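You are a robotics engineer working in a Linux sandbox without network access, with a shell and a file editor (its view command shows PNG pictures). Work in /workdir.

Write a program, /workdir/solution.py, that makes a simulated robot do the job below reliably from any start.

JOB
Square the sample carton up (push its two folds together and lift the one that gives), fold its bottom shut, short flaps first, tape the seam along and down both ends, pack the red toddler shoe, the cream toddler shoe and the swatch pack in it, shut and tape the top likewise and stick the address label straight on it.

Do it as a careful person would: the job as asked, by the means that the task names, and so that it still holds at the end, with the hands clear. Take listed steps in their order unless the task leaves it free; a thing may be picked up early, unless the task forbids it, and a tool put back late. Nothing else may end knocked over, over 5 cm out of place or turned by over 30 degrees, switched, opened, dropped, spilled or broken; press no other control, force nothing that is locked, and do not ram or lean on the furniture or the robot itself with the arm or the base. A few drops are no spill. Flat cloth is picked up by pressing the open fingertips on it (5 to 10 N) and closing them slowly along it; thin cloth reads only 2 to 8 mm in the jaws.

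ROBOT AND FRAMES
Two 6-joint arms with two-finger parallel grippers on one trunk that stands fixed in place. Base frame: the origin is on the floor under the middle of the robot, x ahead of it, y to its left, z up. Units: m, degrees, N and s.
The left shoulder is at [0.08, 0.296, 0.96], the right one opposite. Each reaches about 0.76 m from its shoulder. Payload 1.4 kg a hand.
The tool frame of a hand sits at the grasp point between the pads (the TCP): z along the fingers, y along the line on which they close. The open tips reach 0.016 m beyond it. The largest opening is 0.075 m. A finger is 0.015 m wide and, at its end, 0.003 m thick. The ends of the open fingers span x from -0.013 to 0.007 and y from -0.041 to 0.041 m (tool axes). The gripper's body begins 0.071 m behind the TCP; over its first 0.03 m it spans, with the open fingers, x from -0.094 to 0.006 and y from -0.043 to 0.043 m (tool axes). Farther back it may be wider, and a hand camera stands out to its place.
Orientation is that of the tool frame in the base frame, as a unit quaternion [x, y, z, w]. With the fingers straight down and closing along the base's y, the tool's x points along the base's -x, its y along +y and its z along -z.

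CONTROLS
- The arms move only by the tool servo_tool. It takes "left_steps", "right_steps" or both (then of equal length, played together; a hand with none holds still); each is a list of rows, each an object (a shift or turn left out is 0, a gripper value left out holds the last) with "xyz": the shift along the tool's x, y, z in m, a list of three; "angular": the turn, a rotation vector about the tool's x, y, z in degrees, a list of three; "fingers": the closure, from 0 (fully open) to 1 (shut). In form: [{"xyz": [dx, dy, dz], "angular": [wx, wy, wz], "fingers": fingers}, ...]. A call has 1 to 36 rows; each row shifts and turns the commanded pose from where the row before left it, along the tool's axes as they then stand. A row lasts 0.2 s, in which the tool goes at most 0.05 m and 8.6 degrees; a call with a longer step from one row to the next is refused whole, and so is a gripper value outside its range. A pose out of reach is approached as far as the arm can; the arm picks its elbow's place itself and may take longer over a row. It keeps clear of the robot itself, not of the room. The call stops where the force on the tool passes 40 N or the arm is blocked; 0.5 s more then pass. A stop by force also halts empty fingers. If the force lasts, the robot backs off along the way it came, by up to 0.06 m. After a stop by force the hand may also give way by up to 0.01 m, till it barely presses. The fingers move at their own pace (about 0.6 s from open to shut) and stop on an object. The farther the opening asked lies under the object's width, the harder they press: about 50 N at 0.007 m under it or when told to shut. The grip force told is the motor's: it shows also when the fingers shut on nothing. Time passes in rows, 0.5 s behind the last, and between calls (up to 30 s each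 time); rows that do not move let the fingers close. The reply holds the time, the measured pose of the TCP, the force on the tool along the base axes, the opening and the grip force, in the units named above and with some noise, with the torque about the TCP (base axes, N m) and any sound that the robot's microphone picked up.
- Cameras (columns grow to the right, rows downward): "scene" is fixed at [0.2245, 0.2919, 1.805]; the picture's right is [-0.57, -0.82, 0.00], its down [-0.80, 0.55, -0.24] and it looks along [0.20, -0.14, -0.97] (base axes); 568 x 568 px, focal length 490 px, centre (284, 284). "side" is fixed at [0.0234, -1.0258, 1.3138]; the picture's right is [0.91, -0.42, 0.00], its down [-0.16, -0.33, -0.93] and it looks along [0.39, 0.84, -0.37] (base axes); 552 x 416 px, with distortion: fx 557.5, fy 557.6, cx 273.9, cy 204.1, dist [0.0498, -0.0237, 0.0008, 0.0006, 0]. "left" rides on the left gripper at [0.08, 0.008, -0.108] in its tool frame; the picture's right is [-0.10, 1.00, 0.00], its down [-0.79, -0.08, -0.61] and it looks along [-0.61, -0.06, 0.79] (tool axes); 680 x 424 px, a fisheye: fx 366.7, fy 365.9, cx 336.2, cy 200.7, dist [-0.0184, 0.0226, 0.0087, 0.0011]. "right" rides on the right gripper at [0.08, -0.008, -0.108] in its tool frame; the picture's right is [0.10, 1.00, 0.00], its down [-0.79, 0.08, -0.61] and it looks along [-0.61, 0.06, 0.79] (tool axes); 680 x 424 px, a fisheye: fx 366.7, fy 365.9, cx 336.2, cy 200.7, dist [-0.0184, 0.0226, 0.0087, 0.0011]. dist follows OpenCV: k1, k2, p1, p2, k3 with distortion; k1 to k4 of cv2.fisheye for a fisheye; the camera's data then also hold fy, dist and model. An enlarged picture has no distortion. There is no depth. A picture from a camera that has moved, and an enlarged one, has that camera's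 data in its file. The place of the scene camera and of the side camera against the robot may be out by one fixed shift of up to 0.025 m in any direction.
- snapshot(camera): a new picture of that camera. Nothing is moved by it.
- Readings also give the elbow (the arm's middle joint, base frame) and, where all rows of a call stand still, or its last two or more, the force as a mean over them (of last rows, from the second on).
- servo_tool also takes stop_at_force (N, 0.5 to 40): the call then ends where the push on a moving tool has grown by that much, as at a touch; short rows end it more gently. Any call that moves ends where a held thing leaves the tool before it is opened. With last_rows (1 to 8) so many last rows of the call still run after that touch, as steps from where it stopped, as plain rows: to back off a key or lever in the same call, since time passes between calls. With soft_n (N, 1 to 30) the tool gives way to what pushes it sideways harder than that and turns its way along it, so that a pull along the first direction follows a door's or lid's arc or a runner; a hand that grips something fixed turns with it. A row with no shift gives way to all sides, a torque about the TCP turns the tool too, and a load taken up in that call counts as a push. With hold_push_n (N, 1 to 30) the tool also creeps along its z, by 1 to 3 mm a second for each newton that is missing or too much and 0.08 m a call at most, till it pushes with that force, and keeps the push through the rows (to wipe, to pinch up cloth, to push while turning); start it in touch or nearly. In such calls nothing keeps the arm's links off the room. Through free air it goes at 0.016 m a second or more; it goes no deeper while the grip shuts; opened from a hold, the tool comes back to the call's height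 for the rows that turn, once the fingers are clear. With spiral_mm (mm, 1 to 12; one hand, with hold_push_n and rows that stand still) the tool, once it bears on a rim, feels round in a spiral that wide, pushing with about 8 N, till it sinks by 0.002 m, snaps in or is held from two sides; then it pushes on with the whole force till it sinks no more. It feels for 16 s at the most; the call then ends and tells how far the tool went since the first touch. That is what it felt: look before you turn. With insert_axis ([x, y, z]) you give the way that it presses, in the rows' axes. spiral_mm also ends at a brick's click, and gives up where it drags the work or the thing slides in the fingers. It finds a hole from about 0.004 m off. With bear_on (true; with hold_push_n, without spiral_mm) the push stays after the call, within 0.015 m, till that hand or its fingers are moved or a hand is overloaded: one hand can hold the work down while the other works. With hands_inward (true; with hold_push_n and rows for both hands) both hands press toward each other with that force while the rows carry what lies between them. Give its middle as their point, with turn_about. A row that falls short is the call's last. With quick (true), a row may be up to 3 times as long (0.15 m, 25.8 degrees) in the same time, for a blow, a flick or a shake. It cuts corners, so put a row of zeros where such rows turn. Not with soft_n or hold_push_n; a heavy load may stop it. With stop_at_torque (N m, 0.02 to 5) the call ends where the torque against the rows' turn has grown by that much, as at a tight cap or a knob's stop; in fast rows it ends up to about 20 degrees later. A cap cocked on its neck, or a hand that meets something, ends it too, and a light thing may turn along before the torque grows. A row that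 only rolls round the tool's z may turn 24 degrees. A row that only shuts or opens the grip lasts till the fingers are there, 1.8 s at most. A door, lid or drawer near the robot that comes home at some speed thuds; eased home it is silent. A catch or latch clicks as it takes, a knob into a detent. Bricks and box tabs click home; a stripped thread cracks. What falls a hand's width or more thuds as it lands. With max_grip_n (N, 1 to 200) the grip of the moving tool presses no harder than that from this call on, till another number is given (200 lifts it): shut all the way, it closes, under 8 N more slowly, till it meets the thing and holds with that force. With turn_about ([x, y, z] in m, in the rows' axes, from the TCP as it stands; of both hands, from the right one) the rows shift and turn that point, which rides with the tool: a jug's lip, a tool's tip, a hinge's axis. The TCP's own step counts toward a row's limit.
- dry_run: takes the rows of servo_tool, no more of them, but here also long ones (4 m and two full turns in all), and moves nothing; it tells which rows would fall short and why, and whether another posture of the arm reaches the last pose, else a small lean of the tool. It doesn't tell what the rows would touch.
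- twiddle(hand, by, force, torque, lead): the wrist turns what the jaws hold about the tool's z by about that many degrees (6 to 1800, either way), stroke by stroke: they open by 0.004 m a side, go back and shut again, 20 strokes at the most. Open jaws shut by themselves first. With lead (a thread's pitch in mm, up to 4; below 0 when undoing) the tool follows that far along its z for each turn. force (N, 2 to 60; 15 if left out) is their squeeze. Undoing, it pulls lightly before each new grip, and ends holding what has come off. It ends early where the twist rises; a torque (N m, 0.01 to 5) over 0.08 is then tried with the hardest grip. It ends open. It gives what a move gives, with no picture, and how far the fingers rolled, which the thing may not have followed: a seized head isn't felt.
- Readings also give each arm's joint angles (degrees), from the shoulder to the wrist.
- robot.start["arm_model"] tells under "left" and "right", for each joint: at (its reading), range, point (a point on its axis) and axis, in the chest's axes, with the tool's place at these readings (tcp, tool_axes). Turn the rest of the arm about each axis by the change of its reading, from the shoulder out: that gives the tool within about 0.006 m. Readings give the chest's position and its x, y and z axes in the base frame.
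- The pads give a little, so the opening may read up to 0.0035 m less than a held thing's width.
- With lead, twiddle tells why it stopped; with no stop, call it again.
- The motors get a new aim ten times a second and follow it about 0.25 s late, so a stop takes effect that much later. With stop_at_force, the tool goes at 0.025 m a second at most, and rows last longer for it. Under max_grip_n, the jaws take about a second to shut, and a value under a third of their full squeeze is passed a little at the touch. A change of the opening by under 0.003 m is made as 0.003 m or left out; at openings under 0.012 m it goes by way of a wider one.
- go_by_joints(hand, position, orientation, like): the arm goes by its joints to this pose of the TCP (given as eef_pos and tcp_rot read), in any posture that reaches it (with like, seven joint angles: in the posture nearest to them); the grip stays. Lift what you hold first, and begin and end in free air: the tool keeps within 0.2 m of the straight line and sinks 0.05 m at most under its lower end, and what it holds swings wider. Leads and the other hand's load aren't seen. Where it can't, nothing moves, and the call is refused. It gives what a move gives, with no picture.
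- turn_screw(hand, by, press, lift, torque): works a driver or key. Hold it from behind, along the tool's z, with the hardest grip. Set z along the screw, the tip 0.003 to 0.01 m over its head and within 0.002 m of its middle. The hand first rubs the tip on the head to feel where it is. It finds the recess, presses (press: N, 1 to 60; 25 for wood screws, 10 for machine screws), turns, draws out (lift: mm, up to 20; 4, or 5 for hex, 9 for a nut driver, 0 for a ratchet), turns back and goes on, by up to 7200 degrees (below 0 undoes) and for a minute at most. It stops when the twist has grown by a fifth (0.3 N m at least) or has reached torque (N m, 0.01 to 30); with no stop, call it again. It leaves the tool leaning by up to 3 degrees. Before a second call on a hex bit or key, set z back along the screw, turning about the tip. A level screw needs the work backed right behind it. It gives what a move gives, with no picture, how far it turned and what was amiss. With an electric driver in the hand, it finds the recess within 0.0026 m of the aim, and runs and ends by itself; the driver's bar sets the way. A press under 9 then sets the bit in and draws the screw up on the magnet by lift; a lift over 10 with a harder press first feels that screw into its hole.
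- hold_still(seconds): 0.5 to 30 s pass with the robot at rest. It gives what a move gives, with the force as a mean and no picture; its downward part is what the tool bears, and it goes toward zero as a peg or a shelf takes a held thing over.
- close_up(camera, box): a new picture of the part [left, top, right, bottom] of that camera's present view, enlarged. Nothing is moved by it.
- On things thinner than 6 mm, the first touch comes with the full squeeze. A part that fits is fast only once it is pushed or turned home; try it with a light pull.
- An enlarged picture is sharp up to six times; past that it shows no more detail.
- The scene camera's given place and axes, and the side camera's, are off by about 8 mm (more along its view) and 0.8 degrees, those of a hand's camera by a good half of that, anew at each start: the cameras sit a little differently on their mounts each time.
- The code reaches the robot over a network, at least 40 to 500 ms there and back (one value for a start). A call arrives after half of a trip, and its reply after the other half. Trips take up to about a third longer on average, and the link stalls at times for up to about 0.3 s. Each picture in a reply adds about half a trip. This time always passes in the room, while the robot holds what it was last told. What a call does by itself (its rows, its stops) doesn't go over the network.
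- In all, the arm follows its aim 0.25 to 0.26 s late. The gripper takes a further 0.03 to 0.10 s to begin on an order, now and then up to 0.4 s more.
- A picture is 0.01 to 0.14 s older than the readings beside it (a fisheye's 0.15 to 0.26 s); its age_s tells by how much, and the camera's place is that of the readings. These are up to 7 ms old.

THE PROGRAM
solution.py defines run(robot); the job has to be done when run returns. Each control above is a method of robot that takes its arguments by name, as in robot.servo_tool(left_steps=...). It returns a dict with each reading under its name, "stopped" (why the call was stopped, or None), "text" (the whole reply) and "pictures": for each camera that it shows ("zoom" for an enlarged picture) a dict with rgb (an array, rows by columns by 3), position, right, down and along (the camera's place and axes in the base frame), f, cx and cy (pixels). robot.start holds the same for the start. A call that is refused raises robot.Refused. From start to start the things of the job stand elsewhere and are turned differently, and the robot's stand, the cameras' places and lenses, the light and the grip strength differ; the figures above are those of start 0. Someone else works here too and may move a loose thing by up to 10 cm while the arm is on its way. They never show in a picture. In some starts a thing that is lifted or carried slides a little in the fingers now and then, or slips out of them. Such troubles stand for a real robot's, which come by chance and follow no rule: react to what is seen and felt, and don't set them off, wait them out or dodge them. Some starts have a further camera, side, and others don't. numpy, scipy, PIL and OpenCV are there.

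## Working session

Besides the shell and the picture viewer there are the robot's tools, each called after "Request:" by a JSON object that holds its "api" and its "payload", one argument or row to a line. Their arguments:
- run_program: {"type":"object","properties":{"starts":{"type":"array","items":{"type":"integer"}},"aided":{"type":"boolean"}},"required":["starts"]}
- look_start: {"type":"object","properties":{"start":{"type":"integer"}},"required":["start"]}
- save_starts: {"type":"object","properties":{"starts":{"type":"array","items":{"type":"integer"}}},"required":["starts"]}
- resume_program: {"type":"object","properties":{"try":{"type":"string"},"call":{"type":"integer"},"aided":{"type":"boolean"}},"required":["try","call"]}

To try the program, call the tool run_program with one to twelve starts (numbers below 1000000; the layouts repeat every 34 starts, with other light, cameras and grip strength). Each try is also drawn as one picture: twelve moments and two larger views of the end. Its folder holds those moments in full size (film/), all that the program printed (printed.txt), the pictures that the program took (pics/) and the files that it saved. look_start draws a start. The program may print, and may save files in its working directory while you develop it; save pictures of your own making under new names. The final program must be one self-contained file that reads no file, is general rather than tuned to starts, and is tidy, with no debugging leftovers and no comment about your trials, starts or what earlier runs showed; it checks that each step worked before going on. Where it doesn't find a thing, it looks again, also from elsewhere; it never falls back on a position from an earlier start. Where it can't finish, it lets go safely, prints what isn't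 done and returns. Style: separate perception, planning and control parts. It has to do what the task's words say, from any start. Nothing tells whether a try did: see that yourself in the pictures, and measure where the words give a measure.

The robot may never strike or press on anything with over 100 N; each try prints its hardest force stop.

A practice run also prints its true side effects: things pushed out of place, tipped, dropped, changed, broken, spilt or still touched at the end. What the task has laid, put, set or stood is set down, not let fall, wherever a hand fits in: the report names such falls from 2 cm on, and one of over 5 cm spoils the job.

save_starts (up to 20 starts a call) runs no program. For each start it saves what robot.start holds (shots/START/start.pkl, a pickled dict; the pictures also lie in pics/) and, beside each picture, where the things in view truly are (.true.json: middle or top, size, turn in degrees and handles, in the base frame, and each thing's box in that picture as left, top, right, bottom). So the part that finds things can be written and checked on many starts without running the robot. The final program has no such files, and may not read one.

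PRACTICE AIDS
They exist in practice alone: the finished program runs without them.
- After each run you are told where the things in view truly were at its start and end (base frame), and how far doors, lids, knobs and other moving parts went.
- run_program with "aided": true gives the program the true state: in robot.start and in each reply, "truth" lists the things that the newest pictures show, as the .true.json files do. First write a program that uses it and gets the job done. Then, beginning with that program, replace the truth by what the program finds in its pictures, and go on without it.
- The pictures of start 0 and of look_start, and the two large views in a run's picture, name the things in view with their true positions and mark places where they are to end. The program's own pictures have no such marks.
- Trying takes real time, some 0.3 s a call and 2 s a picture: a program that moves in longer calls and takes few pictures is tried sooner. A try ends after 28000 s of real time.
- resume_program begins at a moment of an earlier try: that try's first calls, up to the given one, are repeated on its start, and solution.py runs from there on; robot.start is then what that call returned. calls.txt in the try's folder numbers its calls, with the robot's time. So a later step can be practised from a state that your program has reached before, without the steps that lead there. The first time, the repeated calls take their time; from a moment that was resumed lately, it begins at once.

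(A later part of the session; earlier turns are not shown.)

```bash
cd /workdir && sed -n 1,400p src/c_planning.py
```

```text
# ======================================================================================================
# PLANNING
# ======================================================================================================

# --- Room for the arms ---

FINGER_BALLS = np.array([(x, side * y, z, radius) for x, y, z, radius in (
    (-0.003, 0, 0.008, 0.005), (0, 0.002, -0.02, 0.006), (-0.035, 0.003, -0.02, 0.006),
    (-0.002, 0.008, -0.055, 0.01), (-0.065, 0.008, -0.055, 0.01)) for side in (1, -1)])
HAND_BALLS = np.array([(x, y, -0.087, 0.016) for x in (-0.08, -0.044, -0.008) for y in (-0.029, 0.029)]
                      + [(-0.044, 0, -0.13, 0.033), (-0.044, 0, -0.17, 0.04), (0.04, 0, -0.122, 0.012), (0.092, 0, -0.124, 0.024)])
LINK_RADII = (0.038, 0.048, 0.042, 0.04, 0.044, 0.075, 0.05, 0.05, 0.045, 0.042, 0.042)
NO_BALLS = np.zeros((0, 4))
TRUNK = Box(np.array([0, 0, 0.66]), EYE, (0.165, 0.435, 0.205))
ROUND_TRUNK = replace(TRUNK, half=(0.185, 0.45, 0.225))
SHOULDERS = np.array([(0.08, 0.3 * side, z, 0.064) for side in (1, -1) for z in (0.88, 0.92, 0.96)])
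UNSEEN_THINGS = Box(np.array([0.55, 0, TABLE]), EYE, (0.35, 0.7, 0.08))
WORK_DEPTH = 0.42
JOINT_MARGIN, CLEARANCE = 7, 0.014
FINGERS_DOWN = np.array([[0, -1, 0], [-1, 0, 0], [0, 0, -1.0]])


def arm_balls(hand, joints, opening, load=NO_BALLS):
    """Balls (x, y, z, radius) round an arm, from its fingertips to its shoulder, and round what it holds."""
    tcp, axes, elbow, forearm_end = forward(hand, joints)
    local = np.vstack([FINGER_BALLS, HAND_BALLS, load])
    spread = np.r_[np.resize((0.5, -0.5), len(FINGER_BALLS)), np.zeros(len(local) - len(FINGER_BALLS))][:, None] * LEFTWARD
    tool = tcp[..., None, :] + (local[:, :3] + np.asarray(opening)[..., None, None] * spread) @ np.swapaxes(axes, -1, -2)
    wrist, swing = tcp - axes @ WRIST_TO_TCP, turn(UP, -SIDE[hand] * np.asarray(joints)[..., 0])[..., 1]
    links = [wrist + np.cross(wrist - forearm_end, swing) * 0.73]
    links += [elbow + (forearm_end - elbow) * share + np.cross(forearm_end - elbow, swing) * bulge
              for share, bulge in ((1, 0), (0.8, 0.03), (0.6, 0.06), (0.4, 0.07), (0.19, 0.11), (0, 0))]
    links += [elbow + (arm_base(hand) - elbow) * share for share in (0.25, 0.5, 0.75, 1)]
    centres = np.concatenate([tool, np.stack(links, -2)], -2)
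    return np.concatenate([centres, np.broadcast_to(np.r_[local[:, 3], LINK_RADII], centres.shape[:-1])[..., None]], -1)


def balls_at(hand, aims):
    joints, _ = inverse(hand, np.array([aim.tcp for aim in aims]), np.array([aim.axes for aim in aims]))
    return arm_balls(hand, joints, [aim.opening for aim in aims])


def gap_to_boxes(balls, boxes):
    return np.min([(box.distance(balls[..., :3]) - balls[..., 3]).min(-1) for box in boxes] + [np.ones(balls.shape[:-2])], axis=0)


def gap_between(first, second):
    apart = np.linalg.norm(first[..., :, None, :3] - second[..., None, :, :3], axis=-1)
    return (apart - first[..., :, None, 3] - second[..., None, :, 3]).min((-1, -2), initial=1)


def gap_to_robot_and_table(balls):
    outer = balls[..., len(FINGER_BALLS):-9, :]
    return np.min([(outer[..., 2] - outer[..., 3]).min(-1) - TABLE, gap_to_boxes(balls[..., :-9, :], [TRUNK]),
                   gap_between(balls[..., :-8, :], SHOULDERS), gap_between(balls[..., :-9, :], balls[..., -4:, :]) - 0.015], axis=0)


@dataclass
class Bench:
    """What stands on the table, and the table's front edge as (slope, offset)."""
    edge: tuple
    things: dict

    def boxes(self, *but):
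        slope, offset = self.edge
        back = Placed(np.array([offset, 0, TABLE]), -heading_of((1, slope))).block((WORK_DEPTH, 1), (-0.3, 0.1), 0, 0.15)
        return [back] + [box for name, thing in self.things.items() if name not in but for box in thing.boxes()]

    def room_for(self, carton):
        """How far the carton keeps from the other things, and its footing from the table's edge."""
        flat = isinstance(carton, FlatCarton)
        length, width = (carton.HALF, HEIGHT / 2) if flat else (LENGTH / 2, HEIGHT / 2 if carton.lying else WIDTH / 2)
        footing = carton.block((-length, length), (-width, width), 0, 0).corners()
        width += FLAP * (flat or carton.lying)
        outline = edge_points([carton.block((-length, length), (-width, width), 0.02, 0.02)])
        beyond = footing[:, 0] - np.polyval(self.edge, footing[:, 1])
        return [beyond.min(), min(box.distance(outline).min() for box in self.boxes()) + (0.006 if flat else -0.01)]


@dataclass
class Stroke:
    """The phases of a piece of work, each with the hands' paths.

    All of a hand but its first `bare` balls keeps off the boxes of the `work`, with a margin that is smaller by `snug`.
    """
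    phases: dict
    work: list = ()
    bare: int = len(FINGER_BALLS)
    snug: float = 0.0
    load: np.ndarray = field(default_factory=NO_BALLS.copy)
    gaps: list = ()
    result: object = None
    place: object = None
    strain: float = 0.0
    cost: float = 0.0

    @property
    def sound(self):
        return self.strain < 0.8

    def tracks(self):
        """Each hand's aims through all phases, in step."""
        tracks = {hand: [] for paths in self.phases.values() for hand in paths}
        for paths in self.phases.values():
            count = max(len(path) for path in paths.values())
            for hand, track in tracks.items():
                path = paths.get(hand) or track[-1:] or next(later[hand][:1] for later in self.phases.values() if hand in later)
                track += path + path[-1:] * (count - len(path))
        return tracks

    def strains(self, boxes):
        """For each aim and each limit: 0 while the margin is kept, 1 at the limit."""
        slacks, gaps, arms = [], [self.gaps], []
        for hand, track in self.tracks().items():
            joints, slack = inverse(hand, np.array([aim.tcp for aim in track]), np.array([aim.axes for aim in track]))
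            balls = arm_balls(hand, joints, [aim.opening for aim in track], self.load if hand == 'left' else NO_BALLS)
            own = np.concatenate([balls[:, :len(FINGER_BALLS) + len(HAND_BALLS)], balls[:, -len(LINK_RADII):]], axis=1)
            slacks.append(slack)
            gaps += [gap_to_boxes(own, boxes), gap_to_boxes(own[:, self.bare:], self.work) + self.snug, gap_to_robot_and_table(own)]
            arms.append(balls)
        if len(arms) == 2:
            gaps.append(gap_between(*arms) - 0.004)
        return np.concatenate([1 - np.concatenate(slacks) / JOINT_MARGIN, 1 - np.concatenate(gaps) / CLEARANCE]).clip(0)


def tune(build, place, bench, movable=False, but=(), **ranges):
    """The stroke build(place, **values) that best keeps its margins.

    Each range is (low, liked, high) or (low, liked, high, weight). With `movable`, the place is sought too.
    """
    if movable:
        ranges.update(dx=(-0.15, 0, 0.15), dy=(-0.15, 0, 0.15), turned=(-50, 0, 50))
    low, liked, high, weight = np.array([(*span, 1)[:4] for span in ranges.values()], float).T
    boxes = bench.boxes(*but)

    def stroke_for(x):
        values = dict(zip(ranges, low + x * (high - low)))
        spot = place.moved(values.pop('dx'), values.pop('dy'), values.pop('turned')) if movable else place
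        stroke = build(spot, **values)
        return replace(stroke, place=spot, gaps=[*stroke.gaps, *(bench.room_for(spot) if movable else ())])

    start = np.clip((liked - low) / (high - low), 0.005, 0.995)
    best = least_squares(lambda x: np.r_[stroke_for(x).strains(boxes), weight * (x - start)], start,
                         bounds=(0, 1), max_nfev=22, ftol=0.01, xtol=0.002)
    stroke = stroke_for(best.x)
    return replace(stroke, strain=stroke.strains(boxes).max(), cost=best.cost)


def cheapest(strokes):
    return min(strokes, key=lambda stroke: stroke.cost)


def best_place(plan, carton, bench):
    """Where the carton should stand for a plan and can be brought to, with the stroke that goes with it."""
    def rated(heading):
        stroke = plan(carton.moved(0, 0, wrap(heading - carton.heading)), bench, movable=True)
        way = np.r_[(stroke.place.centre - carton.centre)[:2], stroke.place.heading - carton.heading]
        rooms = np.array([bench.room_for(carton.moved(*way * share))[1] for share in np.linspace(0, 1, 7)])
        squeeze = max(min(rooms[0], CLEARANCE) - rooms.min(), 0) / CLEARANCE
        return replace(stroke, cost=stroke.cost + np.sum((way / (0.3, 0.3, 70)) ** 2) + 3 * squeeze ** 2)

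    return cheapest(map(rated, (np.clip(carton.heading, -100, -80), -115, -62)))


def find_route(hand, start, goal, opening, load, boxes, other):
    """A way in joint angles that keeps off the boxes and the other arm's balls, and by how much it fails to."""
    shares = np.linspace(0, 1, 31)
    blend = np.array([np.interp(shares, (0, 1 / 3, 2 / 3, 1), row) for row in np.eye(4)]).T
    reach = np.array([1, 1, 0.8, 0.6, 0.5, 0.4])

    def gaps(joints):
        balls = arm_balls(hand, joints, opening, load)
        return np.min([gap_to_boxes(balls[..., :-4, :], boxes), gap_between(balls, other), gap_to_robot_and_table(balls),
                       balls[..., 0, 2] - TABLE, np.linalg.norm((balls[..., -10, :3] - arm_base(hand))[..., :2], axis=-1) - 0.08], axis=0)

    ends = gaps(np.array([start, goal])) - 0.002

    def rate(knots):
        ways = blend @ knots
        away = [np.linalg.norm((ways - end) * reach, axis=-1) for end in (start, goal)]
        found, tcps = gaps(ways), forward(hand, ways)[0]
        lack = (np.minimum(np.minimum(ends[0] + away[0] / 1500, ends[1] + away[1] / 1500), 0.025) - found).clip(0)
        length = np.linalg.norm(np.diff(knots, axis=1) * reach, axis=(1, 2)) + 200 * np.linalg.norm(np.diff(tcps, axis=1), axis=-1).sum(-1)
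        return (lack * (1000 + 3e5 * lack)).sum(-1) + length, lack.max(-1), (min(0.004, *ends) - found.min(-1)).clip(0)

    random = np.random.default_rng(0)
    straight = np.linspace(start, goal, 4)
    tcps, axes, _, _ = forward(hand, straight)
    tries = np.repeat(straight[None], 7, axis=0)
    tries[1:, 1:3] = [inverse(hand, np.linspace(tcps[0], tcps[3], 4) + UP * lift, axes)[0][1:3] for lift in np.linspace(0, 0.2, 6)]
    for spread in (12, 25, 40, 12, 40, 25, 12, 6, 25, 12, 6, 3, 0):
        tries[1:, 1:3] = tries[1:, 1:3].clip(JOINT_LOW + (30, 50, 5, 5, 5, 5), JOINT_HIGH - (60, 5, 5, 5, 5, 5))
        costs, lacks, fails = rate(tries)
        best = costs.argmin()
        if lacks[best] < 0.004 and len(tries) == 7 or not spread:
            return blend @ tries[best], fails[best]
        tries = straight + (tries[best] - straight) * np.r_[1, random.uniform(0.6, 1.1, 29)][:, None, None]
        tries[1:, 1:3] += spread * (random.normal(size=(29, 1, 6)) + random.normal(size=(29, 2, 6)) / 2) * random.uniform(size=(29, 1, 6))


def aim_of(hand, joints, like):
    tcp, axes, _, _ = forward(hand, joints)
    return replace(like, point=tcp + axes @ like.at, axes=axes)


def aside(hand, swing):
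    """The hand drawn back beside its shoulder, swung outward by so much."""
    return aim_of(hand, np.array([-swing, -8, 100, 76, 90, -40]), Aim(ZERO, EYE))


def hand_axes(place, hand, pitch=0.0, lean=0.0, roll=0.0):
    """Fingers down at the work: pitched away from the robot, the hand leant to its own side, its camera rolled outward."""
    side = SIDE[hand]
    return place.axes @ turn(AHEAD, pitch) @ turn(LEFTWARD, -side * lean) @ yaw(-side * roll) @ FINGERS_DOWN


def both(aim, *keys, hands=tuple(SIDE)):
    return {hand: [aim(hand, *key) for key in keys] for hand in hands}


def of_hand(hand, left, right):
    return left if hand == 'left' else right


# --- Looking with the hands ---

def line_of_sight(distance):
    return np.array([0.08, 0, -0.108]) + distance * np.array([-0.42, 0, 0.91])


def plan_peek(spot, bench, work):
    """The nearer hand's camera looks down on a spot of the table."""
    hand = 'left' if spot[1] > 0 else 'right'

    def build(place, distance, **angles):
        aim = Aim(place.centre, hand_axes(place, hand, **angles), FULL_OPENING, at=line_of_sight(distance))
        return Stroke({'come': {hand: [aim]}}, [UNSEEN_THINGS, *work], 0)

    return tune(build, Placed(at_height(spot, TABLE), -90), bench, distance=(0.28, 0.42, 0.48), pitch=(-20, 0, 40), lean=(-30, 0, 30))


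def plan_sight(flat, bench, pitch, lean, roll):
    """Both hands' cameras look at the flat carton."""
    def build(place, distance, apart, nearer, **angles):
        def aim(hand):
            axes = hand_axes(place, hand, *(angles[f'{hand}_{name}'] for name in ('pitch', 'lean', 'roll')))
            return Aim(place.spot(-SIDE[hand] * apart, -nearer, TABLE), axes, FULL_OPENING, at=line_of_sight(distance))

        return Stroke({'come': both(aim, ())},
                      [place.block((-0.5, 0.5), (-0.3, 0.3), 0, 0.08), place.block((-0.012, 0.012), (-1, 1), 0, 1), ROUND_TRUNK], 0)

    angles = {f'{hand}_{name}': (angle - 25, angle, angle + 25, 2) for hand in SIDE
              for name, angle in (('pitch', pitch), ('lean', lean), ('roll', roll))}
    return tune(build, Placed(flat.centre, -90), bench, distance=(0.24, 0.32, 0.36), apart=(0, 0.04, 0.12), nearer=(-0.06, 0, 0.1), **angles)


# --- The flat carton ---

def plan_drag(flat, bench, goal):
    """Two fingertips press on the flat carton and slide it toward the goal."""
    def build(flat, share, line, apart, nearer, pitch, lean):
        def state(part):
            return flat.moved(*(goal.centre - flat.centre)[:2] * part * share, (goal.heading - flat.heading) * part * share)

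        def aim(hand, part, height, force):
            grip = Placed(state(part).centre, line + state(part).heading - state(0.5).heading)
            axes = hand_axes(Placed(ZERO, -90), hand, pitch, lean)
            return Aim(grip.spot(-SIDE[hand] * apart, -nearer, TABLE + height), axes, push=-UP * force)

        phases = {'come': both(aim, (0, 0.1, 0), (0, 0.025, 0)),
                  'press': both(aim, (0, 0.011, 0), (0, 0.011, 3)),
                  'pull': both(aim, *[(min(part / 6, 1), 0.011, 3) for part in range(1, 10)]),
                  'go': both(aim, (1, 0.1, 0))}
        return Stroke(phases, result=state(1))

    return tune(build, flat, bench, share=(0.3, 1, 1, 3), line=(-130, -90, -50), apart=(0.07, 0.11, 0.115),
                nearer=(-0.02, 0, 0.02), pitch=(-10, 10, 35), lean=(0, 15, 35))


def plan_square(flat, bench, movable=False):
    """The left tip stops the fold that stays down; the right one lifts the other and takes the tube past square."""
    face = np.array([0, 0.008, -0.016])

    def build(flat, pitch, lean, across, slide):
        along = flat.along

        def aim(hand, x, z, lean, push=ZERO, at=TIPS):
            axes = turn(flat.across, -SIDE[hand] * lean) @ hand_axes(flat, hand, pitch)
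            return Aim(flat.spot(x - flat.HALF, across, TABLE + z), axes, push=push, at=at)

        def pair(*rows):
            return {'left': [left for left, _ in rows], 'right': [right for _, right in rows]}

        def beside(z, push=ZERO):
            return aim('left', -0.011, z, 0, push), aim('right', 0.425, z, 0, push)

        def squeeze(force, z, up):
            return aim('left', 0.005, 0, lean, along * force - UP * 2), aim('right', 0.418, z, 0, UP * up - along * force)

        def rise(angle, force, inward=0, outward=lean, at=TIPS):
            c, s = cos_sin(angle)
            push = (along + UP * WIDTH * s / (LENGTH + WIDTH * c)) * force
            shift, climb = (slide * min(angle - 55, 35) / 35, 0.015) if at is face and angle >= 55 else (0, 0)
            x, z = (0.242, 0.007) if at is face else (0.246, -0.004)
            return (aim('left', 0.005 + shift + climb * c / s, climb, outward, push),
                    aim('right', x + shift + WIDTH * c, z + WIDTH * s, -inward, -push, at))

        def over(angle, inward, press, pull=1.1):
            c, s = cos_sin(angle + 2)
            push = (UP * c - along * s) * pull - (along * c + UP * s) * press
            return aim('right', 0.242 + slide + WIDTH * c, 0.007 + WIDTH * s, -inward, push, face)

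        back = over(110, 15, 0, 0)
        away = aim('left', slide - 0.17, 0.16, 20)
        phases = {
            'come': pair(beside(0.13), beside(0.07), beside(0.045), beside(0.015)),
            'touch': pair(beside(0, -UP * 2)),
            'close': pair(squeeze(6, 0, -2)),
            'lift': pair(squeeze(10, 0, 0), squeeze(10, 0.02, 2)),
            'press': pair(*[squeeze(force, 0.02, 1) for force in (16, 20, 24, 28)]),
            'raise': pair(rise(14, 22), rise(20, 17), rise(30, 12)),
            'open': pair(rise(42, 7), rise(55, 3), rise(70, 2), rise(80, 1.5), *[rise(angle, 0) for angle in (60, 40, 25, 15)]),
            'regrip': {'left': [aim('left', -0.001, 0, lean)],
                       'right': [rise(15, 0)[1].shifted(along * 0.015), rise(20, 0, at=face)[1].shifted(along * 0.016)]},
            'erect': pair(*[rise(*row, at=face) for row in ((22, 3), (35, 2.5), (48, 2), (55, 1.5, 5), (65, 1.5, 12),
                                                            (78, 1.5, 22, 28), (90, 1.5, 32, 35), (97, 1.5, 35, 38))]),
            'bear': {'right': [over(95, 35, 3)]},
            'yield': {'left': [aim('left', slide - 0.025, 0.04, 38), away]},
            'overbend': {'right': [over(110, 35, 2), over(125, 30, 1.5), over(140, 20, 1), over(150, 15, 0.5)]},
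            'ease': {'right': [over(140, 15, 0), over(125, 15, 0), over(110, 15, 0)]},
            'go': {'right': [back.shifted(UP * 0.07 + along * 0.03)]}}
        landing = np.array([(*path[2].point, 0.012) for path in phases['come'].values()])[:, None]
        return Stroke(phases, bench.things['gun'].boxes(), bare=0, snug=0.014, gaps=gap_to_boxes(landing, bench.boxes()),
                      result=Carton(flat.spot(LENGTH / 2 + slide - flat.HALF, 0, TABLE), flat.heading, lying=True))

    return tune(build, flat, bench, movable, ['gun'], pitch=(0, 10, 32, 2), lean=(21, 24, 27, 2), across=(-0.025, 0, 0.025),
                slide=(0.09, 0.12, 0.13))


# --- Moving the squared carton ---

def plan_stand(carton, bench, goal):
    """The tube is too limp to be squeezed, so one hand stands it up by its upper long flap; it comes down close to the goal."""
    def build(carton, hand, first, last, lean, along, room, pull, goal_x, goal_y, goal_turn):
        after = Carton(goal.centre, goal.heading, shear=-7.0).moved(goal_x, goal_y, goal_turn)
        height, length = 2 * (carton.middle[2] - TABLE) - BOARD / 2, HEIGHT + 2 * FLAP

        def footing(angle):
            """The far lower edge, on which the tube rolls."""
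            start, end = carton.spot(0, length / 2, TABLE), after.spot(0.01, -WIDTH / 2 - BOARD, TABLE)
            share = np.interp(angle, (9, 40, 90 - last), (0, pull, 1))
            return Placed(start + (end - start) * share, carton.heading + (after.heading - carton.heading) * share)

        def aim(angle, up=0.0, opening=0.0, back=0.0):
            c, s = cos_sin(angle)
            edge, reach = footing(angle), length - 0.015
            axes = hand_axes(edge, hand, np.clip(90 - angle, last, first), lean, 90)
            return Aim(edge.spot(-SIDE[hand] * along, height * s - reach * c, TABLE + height * c + reach * s + up) - axes[:, 2] * back, axes, opening, at=ZERO)

        phases = {'come': [aim(0, up, 0.06, 0.02 + (0.015 + room) / cos_sin(lean)[0]) for up in (0.04, 0)],
                  'grasp': [aim(0, 0, 0.06)],
                  'hook': [aim(4, 0.004, 0.035), aim(9, 0, 0.02)],
                  'swing': [aim(angle, 0.012 * (angle > 95 - first)) for angle in np.linspace(18, 90 - last, 8)] + [aim(90 - last, -0.003)],
                  'set': [aim(90 - last, 0, 0.03), aim(90, 0, 0.03)],
                  'go': [aim(90, 0.02, 0.04, 0.035)]}
        far_corners = np.array([(*footing(angle).spot(end * LENGTH / 2, height * cos_sin(angle)[1], TABLE + 0.14), 0)
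                                for end in (-1, 1) for angle in (9, 25, 40)])
        body = gap_to_boxes(balls_at(hand, phases['grasp'])[:, len(FINGER_BALLS):], carton.boxes())
        return Stroke({name: {hand: path} for name, path in phases.items()}, result=after,
                      gaps=[*bench.room_for(after), gap_to_boxes(far_corners, bench.boxes()) + 0.03, *body - 0.008, room - 0.02])

    return cheapest(tune(partial(build, hand=hand), carton, bench, first=(62, 78, 85, 2), last=(0, 0, 22, 2), lean=(-10, 25, 46, 0.5),
                         along=(0, 0.01, 0.05), room=(0.015, 0.04, 0.04), pull=(0.2, 0.45, 0.9, 0.5), goal_x=(-0.08, 0, 0.08, 2),
                         goal_y=(-0.08, 0, 0.08, 2), goal_turn=(-30, 0, 30, 2)) for hand in SIDE)


def plan_tip(carton, bench, goal, movable=False):
    """Both hands squeeze the end walls and turn the carton's near side up; it comes down close to the goal."""
    def build(carton, first, short, left_lean, right_lean, goal_x, goal_y, goal_turn):
        after = replace(carton.tipped(), centre=goal.centre, heading=goal.heading).moved(goal_x, goal_y, goal_turn)
        start, end = carton.balance_point, after.balance_point
        low, high = start[2] - TABLE, end[2] - TABLE

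        def aim(hand, angle, lift, gap, force, ease=0):
            c, s = cos_sin(angle)
            share = min(1, angle / (90 - short))
            frame = Placed(ZERO, carton.heading + (after.heading - carton.heading) * share)
            rest = cos_sin(max(angle, 90 - short))
            pin = start + (end + after.across * (low * rest[1] - high * rest[0] - low) - start) * share
            inward = frame.along * SIDE[hand]
            axes = hand_axes(frame, hand, first - (90 - short) * share + ease, of_hand(hand, left_lean, right_lean))
            return Aim(at_height(pin, TABLE + low * c + high * s + lift) - inward * (LENGTH / 2 + 0.005 + gap), axes, push=inward * force)

        phases = {'come': both(aim, (0, 0.08, 0.045, 0, -15), (0, 0, 0.02, 0)),
                  'squeeze': both(aim, (0, 0, 0, 0), (0, 0, 0, 11)),
                  'work': both(aim, *[(angle, 0.025, 0, 11) for angle in np.linspace(0, 90 - short, 7)],
                               *[(90 - short * part, -0.004, 0, 11) for part in (1, 0.5, 0)]),
                  'ease': both(aim, (90, 0, 0, 0), (90, 0, 0.025, 0)),
                  'go': both(aim, (90, 0.04, 0.05, 0, 15))}
```

```bash
cd /workdir && sed -n 400,730p src/c_planning.py
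```

```text
                  'go': both(aim, (90, 0.04, 0.05, 0, 15))}
        return Stroke(phases, gaps=bench.room_for(after), result=after)

    return tune(build, carton, bench, movable, first=(45, 67, 85), short=(0, 2, 22, 1.5), left_lean=(15, 42, 52), right_lean=(15, 42, 52),
                goal_x=(-0.08, 0, 0.08, 2), goal_y=(-0.08, 0, 0.08, 2), goal_turn=(-30, 0, 30, 2))


def plan_shift(carton, bench, goal):
    """Both hands squeeze two opposite walls and take the carton toward the goal, as far round as they can."""
    def build(carton, quarters, most, share, **angles):
        half = (WIDTH if quarters % 2 else LENGTH) / 2 + 0.006
        height = carton.middle[2] if carton.lying else carton.rim - 0.028
        lift = 0.012 if carton.lower == OPEN else 0.003

        def state(part):
            return carton.moved(*(goal.centre - carton.centre)[:2] * part, most * part * share)

        def aim(hand, part, up, gap, force):
            frame = Placed(state(part).centre, state(part).heading + 90 * quarters)
            lean = angles[hand + '_lean'] * (1 - part) + angles[hand + '_last_lean'] * part
            return Aim(frame.spot(-SIDE[hand] * (half + gap), 0, height + up), hand_axes(frame, hand, angles[hand + '_pitch'], lean),
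                       push=frame.along * SIDE[hand] * force)

        phases = {'come': both(aim, (0, 0.04, 0.035, 0), (0, 0, 0.02, 0)),
                  'squeeze': both(aim, (0, 0, 0, 0), (0, 0, 0, 7)),
                  'work': both(aim, *[(part, lift, 0, 7) for part in np.linspace(0, 1, 9)], (1, -0.002, 0, 7)),
                  'ease': both(aim, (1, 0, 0, 0), (1, 0, 0.02, 0)),
                  'go': both(aim, (1, 0.04, 0.035, 0))}
        return Stroke(phases, result=state(1))

    least = 12 if carton.upper == SHUT else 24
    angles = {f'{hand}_{name}': span for hand in SIDE for name, span in (
        ('pitch', (-35, 10, 55, 0.5)), ('lean', (least, 30, 55, 0.5)), ('last_lean', (least, 30, 55, 0.5)))}
    whole, strokes = goal.heading - carton.heading, []
    for quarters in range(0, 4, 2 if carton.lying else 1):
        line = wrap(carton.heading + 90 * quarters + 75) - 75
        if abs(line + 75) < (90 if carton.lying else 62):
            most = np.clip(line + whole, min(line, -135), max(line, -20)) - line
            stroke = tune(partial(build, quarters=quarters, most=most), carton, bench, share=(0, 1, 1, 3), **angles)
            strokes.append(replace(stroke, cost=stroke.cost + abs(goal.heading - stroke.result.heading) / 15))
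    return cheapest(strokes)


# --- Flaps ---

OUTER_CORNER = np.array([0.005, 0, 0.016])
LONG_FLAP_FORCES = ((0, 0), (3, 3), (8, 5.5), (15, 8), (30, 8.5), (45, 8), (60, 7), (75, 6.5), (90, 7))


def on_flap(carton, outward, angle, radius, gap):
    """A point over an upper flap, given the way that its wall faces, and the direction that folds the flap."""
    short = abs(outward @ carton.along) > 0.5
    c, s = cos_sin(angle)
    crease = at_height(carton.centre + outward * (LENGTH if short else WIDTH) / 2, carton.rim - BOARD * short)
    folding = -UP * s - outward * c
    return crease + (UP * c - outward * s) * radius - folding * gap, folding


def plan_bend(carton, bench):
    """The outer fingers' pads, which do not skid, bend the short flaps in between the long ones; that squares and stiffens the tube."""
    def build(carton, left_pitch, right_pitch, across):
        def aim(hand, angle, force, gap=BOARD, up=0.0):
            point, folding = on_flap(carton, -SIDE[hand] * carton.along, angle, 0.058, gap)
            axes = hand_axes(carton, hand, of_hand(hand, left_pitch, right_pitch), 6 + angle / 4)
            return Aim(point + carton.across * (across + SIDE[hand] * 0.0012 * carton.shear) + UP * up, axes, 0.04, folding * force,
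                       np.array([-0.003, SIDE[hand] * 0.02, 0.016]))

        phases = {'come': both(aim, (0, 0, 0.022, 0.06), (0, 0, 0.018)),
                  'work': both(aim, *[(angle, min(angle / 8, 4)) for angle in range(0, 91, 15)]),
                  'ease': both(aim, (75, 1), (55, 0)),
                  'go': both(aim, (50, 0, BOARD, 0.065))}
        return Stroke(phases, replace(carton, upper=(170, 0, 0)).boxes(), 0, 0.004, result=replace(carton, upper=(48, 0, 0), shear=0.0))

    return tune(build, carton, bench, left_pitch=(0, 8, 30), right_pitch=(0, 8, 30), across=(-0.035, -0.015, 0.01))


def plan_short_flaps(carton, bench, bend, movable=False):
    """Each hand folds the short flap at its end by `bend` degrees; its two fingertips keep the tube square meanwhile."""
    def build(carton, left_pitch, right_pitch, lean, across, radius):
        def aim(hand, angle, force, gap=0.004, out=0):
            point, folding = on_flap(carton, -SIDE[hand] * carton.along, angle, radius + out, gap)
            leaning = np.interp(angle, (0, 90, 135, 160), (42, lean, 15, 8))
            axes = hand_axes(carton, hand, of_hand(hand, left_pitch, right_pitch), leaning, 90)
            return Aim(point + carton.across * across, axes, 0.055, folding * force, OUTER_CORNER)

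        rest = 0.6 * bend
        phases = {'come': both(aim, (0, 0, 0.055, 0.005), (0, 0, 0.025)),
                  'work': both(aim, *[(angle, min(angle / 15, 3 + angle / 100)) for angle in np.linspace(0, bend, 9)]),
                  'ease': both(aim, (0.85 * bend, 3), (0.7 * bend, 1), (0.55 * bend, 0)),
                  'go': both(aim, (0.55 * bend, 0, 0.04, -0.015), (25, 0, 0.05, 0.025))}
        return Stroke(phases, replace(carton, upper=(170, 0, 0)).boxes(), result=replace(carton, upper=(rest, 0, 0)))

    return tune(build, carton, bench, movable, left_pitch=(0, 2, 30), right_pitch=(0, 2, 30), lean=(22, 26, 36),
                across=(-0.02, 0, 0.025), radius=(0.045, 0.055, 0.06))


def long_flap_aim(carton, hand, pitch, lean, along, angle, force, gap=0.006, radius=0.065):
    """The left hand works the near long flap and the right hand the far one."""
    point, folding = on_flap(carton, -SIDE[hand] * carton.across, angle, radius, gap)
    axes = hand_axes(carton, hand, pitch - angle / 12, lean, 90)
    return Aim(point - SIDE[hand] * carton.along * along, axes, push=folding * force)


def plan_long_flaps(carton, bench, movable=False):
    """Both long flaps are folded at once over short flaps that stay down by themselves."""
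    def build(carton, left_pitch, right_pitch, left_lean, right_lean, along):
        def aim(hand, *key):
            return long_flap_aim(carton, hand, of_hand(hand, left_pitch, right_pitch), of_hand(hand, left_lean, right_lean), along, *key)

        phases = {'come': both(aim, (0, 0, 0.03, 0.1), (0, 0, 0.025, 0.062)),
                  'work': both(aim, *LONG_FLAP_FORCES),
                  'ease': both(aim, (75, 2), (50, 0), (30, 0)),
                  'go': both(aim, (20, 0, 0.01, 0.085))}
        return Stroke(phases, result=replace(carton, upper=(90, 50, 50)))

    return tune(build, carton, bench, movable, left_pitch=(10, 30, 40), right_pitch=(0, 12, 28, 2), left_lean=(30, 42, 50),
                right_lean=(25, 42, 50), along=(0, 0, 0.012, 2))


def astride_aim(carton, hand, lean, along, angle, press=0.0, hold=0.0, gap=0.0, back=0.0):
    """The lower fingertip stays on one spot of the short flap and the upper pad on the far flap's edge, for neither slides."""
    depth = 0.0565
    tip = carton.spot(0, WIDTH / 2 - 0.0355, carton.rim - 0.003)
    edge, folding = on_flap(carton, carton.across, angle, FLAP, 0)
    span = math.sqrt(np.sum((edge - tip) ** 2) - depth ** 2)
    pitch = heading_of(((edge - tip)[2], (tip - edge) @ carton.across)) + heading_of((depth, span))
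    axes, down = hand_axes(carton, hand, pitch, lean, 90), turn(carton.along, pitch) @ -UP
    opening = min(span - 0.002 + gap, FULL_OPENING)
    upper = LEFTWARD * np.sign(axes[2, 1]) * opening / 2
    push = -UP * np.interp(angle, (30, 60), (6, 4.5)) - carton.across * np.interp(angle, (0, 10, 18, 32), (0, 1.6, 1.6, 0.3))
    return Aim(edge - folding * gap - SIDE[hand] * carton.along * along - axes[:, 2] * back, axes, opening, push * press,
               OUTER_CORNER + upper - axes.T @ down * depth, -hold, OUTER_CORNER - upper)


def plan_straddle(carton, bench, movable=False):
    """For short flaps that spring up: the lower fingertips hold them down while the closing jaws fold the far flap over them.
    Then the right hand moves on top of that flap and keeps it down, and the left one folds the near flap."""
    def build(carton, last, lean, along, left_pitch, right_pitch, left_lean, right_lean):
        def astride(hand, *key):
            return astride_aim(carton, hand, lean, along, *key)

        def away(hand):
            out = astride(hand, last, 0, 0, 0.008, 0.075)
            return [astride(hand, last, 0, 0, 0.008, 0.004), out, out.shifted(UP * 0.05)]

        def aim(hand, *key):
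            return long_flap_aim(carton, hand, *of_hand(hand, (left_pitch, left_lean, -0.005), (right_pitch, right_lean, 0.035)), *key)

        def bear(angle, force, against=ZERO):
            return replace(aim('right', angle, 0), push=-UP * force - 0.6 * at_height(against, 0))

        near = [aim('left', *key) for key in LONG_FLAP_FORCES]
        phases = {'come': both(astride, (0, 0, 0, 0.025, 0.095), (0, 0, 0, 0.018, 0.055)),
                  'hold': both(astride, (0, 0, 0, 0.008, 0.025), (0, 0, 4, 0.003)),
                  'work': both(astride, *[(angle, min(angle / 10, 1), 4) for angle in np.linspace(0, last, 12)]),
                  'leave': {'left': [astride('left', last, 1.9, 4)], 'right': away('right')},
                  'take over': {'right': [aim('right', last, 0, 0.04), bear(last, 0), bear(last + 3, 9.5)]},
                  'yield': {'left': away('left')},
                  'press': {'right': [bear(75, 11), bear(90, 18)]},
                  'come round': {'left': [aim('left', 0, 0, 0.03, 0.1), aim('left', 0, 0, 0.025, 0.062)]},
                  'fold': {'left': near, 'right': [bear(90, 18, aim.push) for aim in near]},
                  'ease': both(aim, (90, 6), (75, 2), (50, 0), (30, 0)),
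                  'go': both(aim, (20, 0, 0.01, 0.085))}
        bodies = np.array([balls_at(hand, path[-1:])[0, len(FINGER_BALLS):] for hand, path in phases['work'].items()])
        return Stroke(phases, gaps=gap_to_boxes(bodies, carton.boxes()) + 0.008, result=replace(carton, upper=(88, 48, 48)))

    return tune(build, carton, bench, movable, last=(54, 58, 59, 2), lean=(36, 44, 54), along=(0.072, 0.08, 0.088),
                left_pitch=(10, 30, 40), right_pitch=(0, 16, 30), left_lean=(30, 42, 50), right_lean=(25, 42, 50))


# --- Taping ---

@dataclass(frozen=True)
class Hold:
    """Where the middle and the axes of a held thing lie in the tool's frame."""
    middle: np.ndarray
    axes: np.ndarray

    @staticmethod
    def at(point, tilt):
        """The hold of a tool that grips this point of the thing from above, its fingers tilted toward the thing's x."""
        tool = turn(LEFTWARD, -tilt) @ np.diag([-1.0, 1, -1])
        return Hold(-tool.T @ point, tool.T)

    def balls(self, balls):
        balls = np.array(balls, float)
        return np.column_stack([self.middle + balls[:, :3] @ self.axes.T, balls[:, 3]])

    def aim(self, point, axes, of=ZERO, **more):
        """The aim that brings the thing's point `of` there and gives the thing these axes."""
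        return Aim(point, axes @ self.axes.T, at=self.middle + self.axes @ of, **more)


GUN_GRIP = np.array([-0.056, Gun.HANDLE[1], -0.002])
GUN_BALLS = [(*Gun.ROLL, 0.06), (*Gun.ROLLER + (0, 0, 0.016), 0.014), (*Gun.ROLLER - (0, 0, 0.016), 0.014),
             (0.105, -0.025, 0, 0.032), (-0.14, Gun.HANDLE[1], 0, 0.02), (-0.1, Gun.HANDLE[1], 0, 0.02)]


def gun_aim(hold, point, axes, of=ZERO, borne=1.0, **more):
    return hold.aim(point, axes, of, weight=Gun.WEIGHT * borne, weight_at=hold.middle + hold.axes @ Gun.WEIGHT_AT, **more)


def gun_phases(gun, hold):
    def aim(up, borne=0.0, opening=0.055):
        return gun_aim(hold, gun.middle + UP * up, gun.axes, borne=borne, opening=opening)

    return {'reach': {'left': [aim(0.12), aim(0.05)]}, 'grasp': {'left': [aim(0)]}, 'lift': {'left': [aim(0.014, 1, 0), aim(0.12, 1, 0)]}}


def tape_phases(carton, hold, top_angle, leg_angle, lean, along):
    """The right hand holds the flaps down; the roller runs from past the seam's middle to the left end and down the wall."""
    out = -carton.along

    def holder(up, opening, force, against=0):
        return Aim(carton.spot(along, 0, carton.top + up), hand_axes(carton, 'right', 0, lean, 90), opening, out * against - UP * force)

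    def roller(run, up, angle, push=ZERO):
        c, s = cos_sin(angle)
        head, side = -UP * c - out * s, UP * s - out * c
        return gun_aim(hold, carton.spot(-run, 0, carton.top + up), np.column_stack([head, side, np.cross(head, side)]), Gun.ROLLER, push=push)

    radius = Gun.ROLLER_RADIUS
    wall = LENGTH / 2 + BOARD + radius
    return {'come': {'right': [holder(0.09, FULL_OPENING, 0), holder(0.055, FULL_OPENING, 0)]},
            'hold': {'right': [holder(0.03, FULL_OPENING, 0), holder(0.015, 0.064, 7), holder(0.002, 0.056, 15)]},
            'over': {'left': [roller(0.03, 0.07, top_angle + 4), roller(-0.02, 0.035, top_angle)]},
            'press': {'left': [roller(-0.02, radius, top_angle), roller(-0.02, radius, top_angle, -UP * 8)]},
            'seam': {'left': [roller(0.045, radius, top_angle, -UP * 8)]},
            'end': {'left': [roller(0.112, radius, top_angle, -UP * 8)]},
            'round': {'left': [roller(0.112, radius + 0.002, top_angle), roller(wall + 0.012, radius + 0.002, leg_angle),
                               roller(wall + 0.012, -0.012, leg_angle), roller(wall, -0.012, leg_angle)]},
            'lean': {'left': [roller(wall, -0.012, leg_angle, -out * 8)], 'right': [holder(0.002, 0.056, 17, 5)]},
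            'leg': {'left': [roller(wall, -depth, leg_angle, -out * 8) for depth in (0.026, 0.04, 0.054, 0.068)]},
            'ease': {'left': [roller(wall, -0.068, leg_angle)], 'right': [holder(0.002, 0.056, 15)]},
            'cut': {'left': [roller(wall + 0.02, -0.06, leg_angle), roller(0.26, -0.04, leg_angle + 6)]},
            'go': {'left': [roller(0.25, 0.03, leg_angle + 8)]},
            'release': {'right': [holder(0.002, 0.056, 0), holder(0.05, 0.056, 0)]}}


def plan_tape(carton, bench, movable=False):
    """Its result is the hold of the gun and the maker of the taping phases for any carton and hold."""
    def build(carton, tilt, **values):
        hold, maker = Hold.at(GUN_GRIP, tilt), partial(tape_phases, **values)
        phases = {**maker(carton, hold), **gun_phases(bench.things['gun'], hold)}
        return Stroke(phases, replace(carton, upper=SHUT).boxes(), load=hold.balls(GUN_BALLS), result=(hold, maker))

    return tune(build, carton, bench, movable, ['gun'], tilt=(18, 21, 38, 2), top_angle=(42, 62, 76), leg_angle=(45, 62, 76),
                lean=(20, 38, 48), along=(0.07, 0.085, 0.1))


# --- Packing ---

def plan_pack(carton, bench, name, spot, movable=False):
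    """Takes a thing by its sides and sets it down lengthwise in the carton, at spot = (along, across).
    If the hand has to be more upright in there than at the grip, one end lands first and the thing swivels in the jaws."""
    def build(carton, flip, tilt, inner_tilt, lean, grip, level, inset):
        thing = bench.things[name].moved(0, 0, flip)
        length, _, height = thing.SIZE
        hold = Hold.at(np.array([grip * cos_sin(flip)[0], 0, max(0.004, 0.021 - height / 2)]), tilt)
        middle = at_height(thing.centre, TABLE + height / 2 + 0.03 * abs(cos_sin(lean)[1]))
        taken = hold.aim(middle, thing.axes @ turn(AHEAD, lean), opening=FULL_OPENING)
        upward = unit(UP - taken.axes[:, 2])

        def inside(up, opening=0.0):
            along = np.interp(up, (0.008, 0.03, 0.06, 0.125, 0.155), spot[0] - np.array([0, 0.004, inset, inset, 0.035]))
            across = spot[1] * np.interp(up, (0.06, 0.12), (1, 0.3))
            axes = carton.axes @ turn(LEFTWARD, tilt - inner_tilt - np.interp(up, (0.14, 0.2), (0, level)))
            return hold.aim(carton.spot(along, across, TABLE + 2 * BOARD + height / 2 + up), axes, opening=opening)

        clear = 0.205 + length / 2 * abs(cos_sin(tilt - inner_tilt - level)[1])
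        phases = {'reach': [taken.shifted(upward * 0.1), taken.shifted(upward * 0.06)],
                  'grasp': [taken.shifted(upward * 0.025), taken],
                  'lift': [taken.shifted(UP * 0.02, opening=0), taken.shifted(upward * 0.1, opening=0)],
                  'over': [inside(clear)],
                  'lower': [inside(up) for up in (0.155, 0.125, 0.095, 0.06, 0.03, 0.008)],
                  'set': [inside(0)],
                  'go': [inside(up, thing.GRIPPED + 0.014) for up in (0.005, 0.03, 0.06, 0.125, 0.155, 0.2)]}
        load = hold.balls([(x, 0, 0, height / 2 + 0.008) for x in np.linspace(-1, 1, 4) * (length / 2 - 0.015)])
        return Stroke({phase: {'left': path} for phase, path in phases.items()}, carton.boxes(), load=load, result=hold, snug=0.006)

    return cheapest(tune(partial(build, flip=flip), carton, bench, movable, [name], tilt=(0, 14, 42, 2), inner_tilt=(3, 14, 22),
                         lean=(-35, 0, 35, 4), grip=bench.things[name].GRIPS, level=(0, 0, 25), inset=(0.004, 0.022, 0.024))
                    for flip in (0, 180))


# --- The label ---

PINCH = np.array([-0.003, 0, 0.012])


def plan_label(carton, bench, movable=False):
    """The right hand pinches the label's free end and lays it along the near flap; the left one pins and presses it."""
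    label = bench.things['label']

    def build(carton, flip, skew, dip, last_dip, along, pitch, lean):
        laid = Label(carton.spot(along, -0.04, carton.top + 0.002), carton.heading)
        shown = Label(carton.spot(along, -0.01, carton.top + 0.1), carton.heading, dip + Label.DROOP)

        def pinch(label, dip, back, up, opening=0.0, force=0):
            c, s = cos_sin(dip)
            way = yaw(skew) @ -label.along
            point = label.spot(0.046 + 0.006 * abs(cos_sin(skew)[1]), 0.026 * cos_sin(skew)[1], label.centre[2] + up) - way * back
            return Aim(point, tool_axes(way * c - UP * s, y=UP * flip), opening, -UP * force, PINCH)

        def press(along, up, force=0, opening=0.0):
            axes = hand_axes(carton, 'left', 0 if opening else pitch, lean, 90)
            return Aim(laid.spot(along, 0, laid.centre[2] + up), axes, opening, -UP * force, OUTER_CORNER)

        phases = {'reach': {'right': [pinch(label, dip, 0.028, 0.05, 0.03), pinch(label, dip, 0.03, 0, 0.03)]},
                  'grasp': {'right': [pinch(label, dip, 0, 0, 0.03)]},
                  'lift': {'right': [pinch(label, dip, 0, up).shifted(label.along * out)
                                     for up, out in ((0.015, 0.01), (0.04, 0.025), (0.11, 0.02))]},
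                  'over': {'right': [pinch(shown, dip, 0, 0)]},
                  'lay': {'right': [pinch(laid, dip, 0, 0.08), pinch(laid, dip, 0, 0.045),
                                    pinch(laid, last_dip, 0, 0.025), pinch(laid, last_dip, 0, 0.008)]},
                  'touch': {'right': [pinch(laid, last_dip, 0, 0.003, force=2)]},
                  'near': {'left': [press(-0.01, 0.06), press(-0.005, 0.025)]},
                  'pin': {'left': [press(-0.005, 0), press(-0.005, 0, 6)]},
                  'go': {'right': [pinch(laid, last_dip, back, up, 0.011) for back, up in ((0, 0.008), (0.035, 0.008), (0.09, 0.05))]},
                  'dab': {'left': [press(-0.005, 0), press(-0.005, 0.015)]
                          + [press(along, up, force, 0.04) for along in (-0.022, -0.045, 0, 0.022, 0.045)
                             for up, force in ((0.015, 0), (0, 0), (0, 8), (0, 8), (0, 0), (0.015, 0))]}}
        work = replace(carton, upper=SHUT).boxes() + label.boxes()[1:]
        hanging = replace(shown, centre=shown.centre + (shown.along - shown.sheet()[0].axes[:, 0]) * 0.045)
        return Stroke(phases, work, 6, result=(hanging, laid))

    return cheapest(tune(partial(build, flip=flip), carton, bench, movable, ['label'], skew=skews, dip=(8, 15, 42, 2), last_dip=(20, 30, 42),
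                         along=(-0.01, 0, 0.045), pitch=(0, 10, 30), lean=(15, 35, 45))
                    for flip, skews in ((1, (-90, 0, 40)), (1, (-100, -70, -30)), (-1, (-40, 60, 100))))
```

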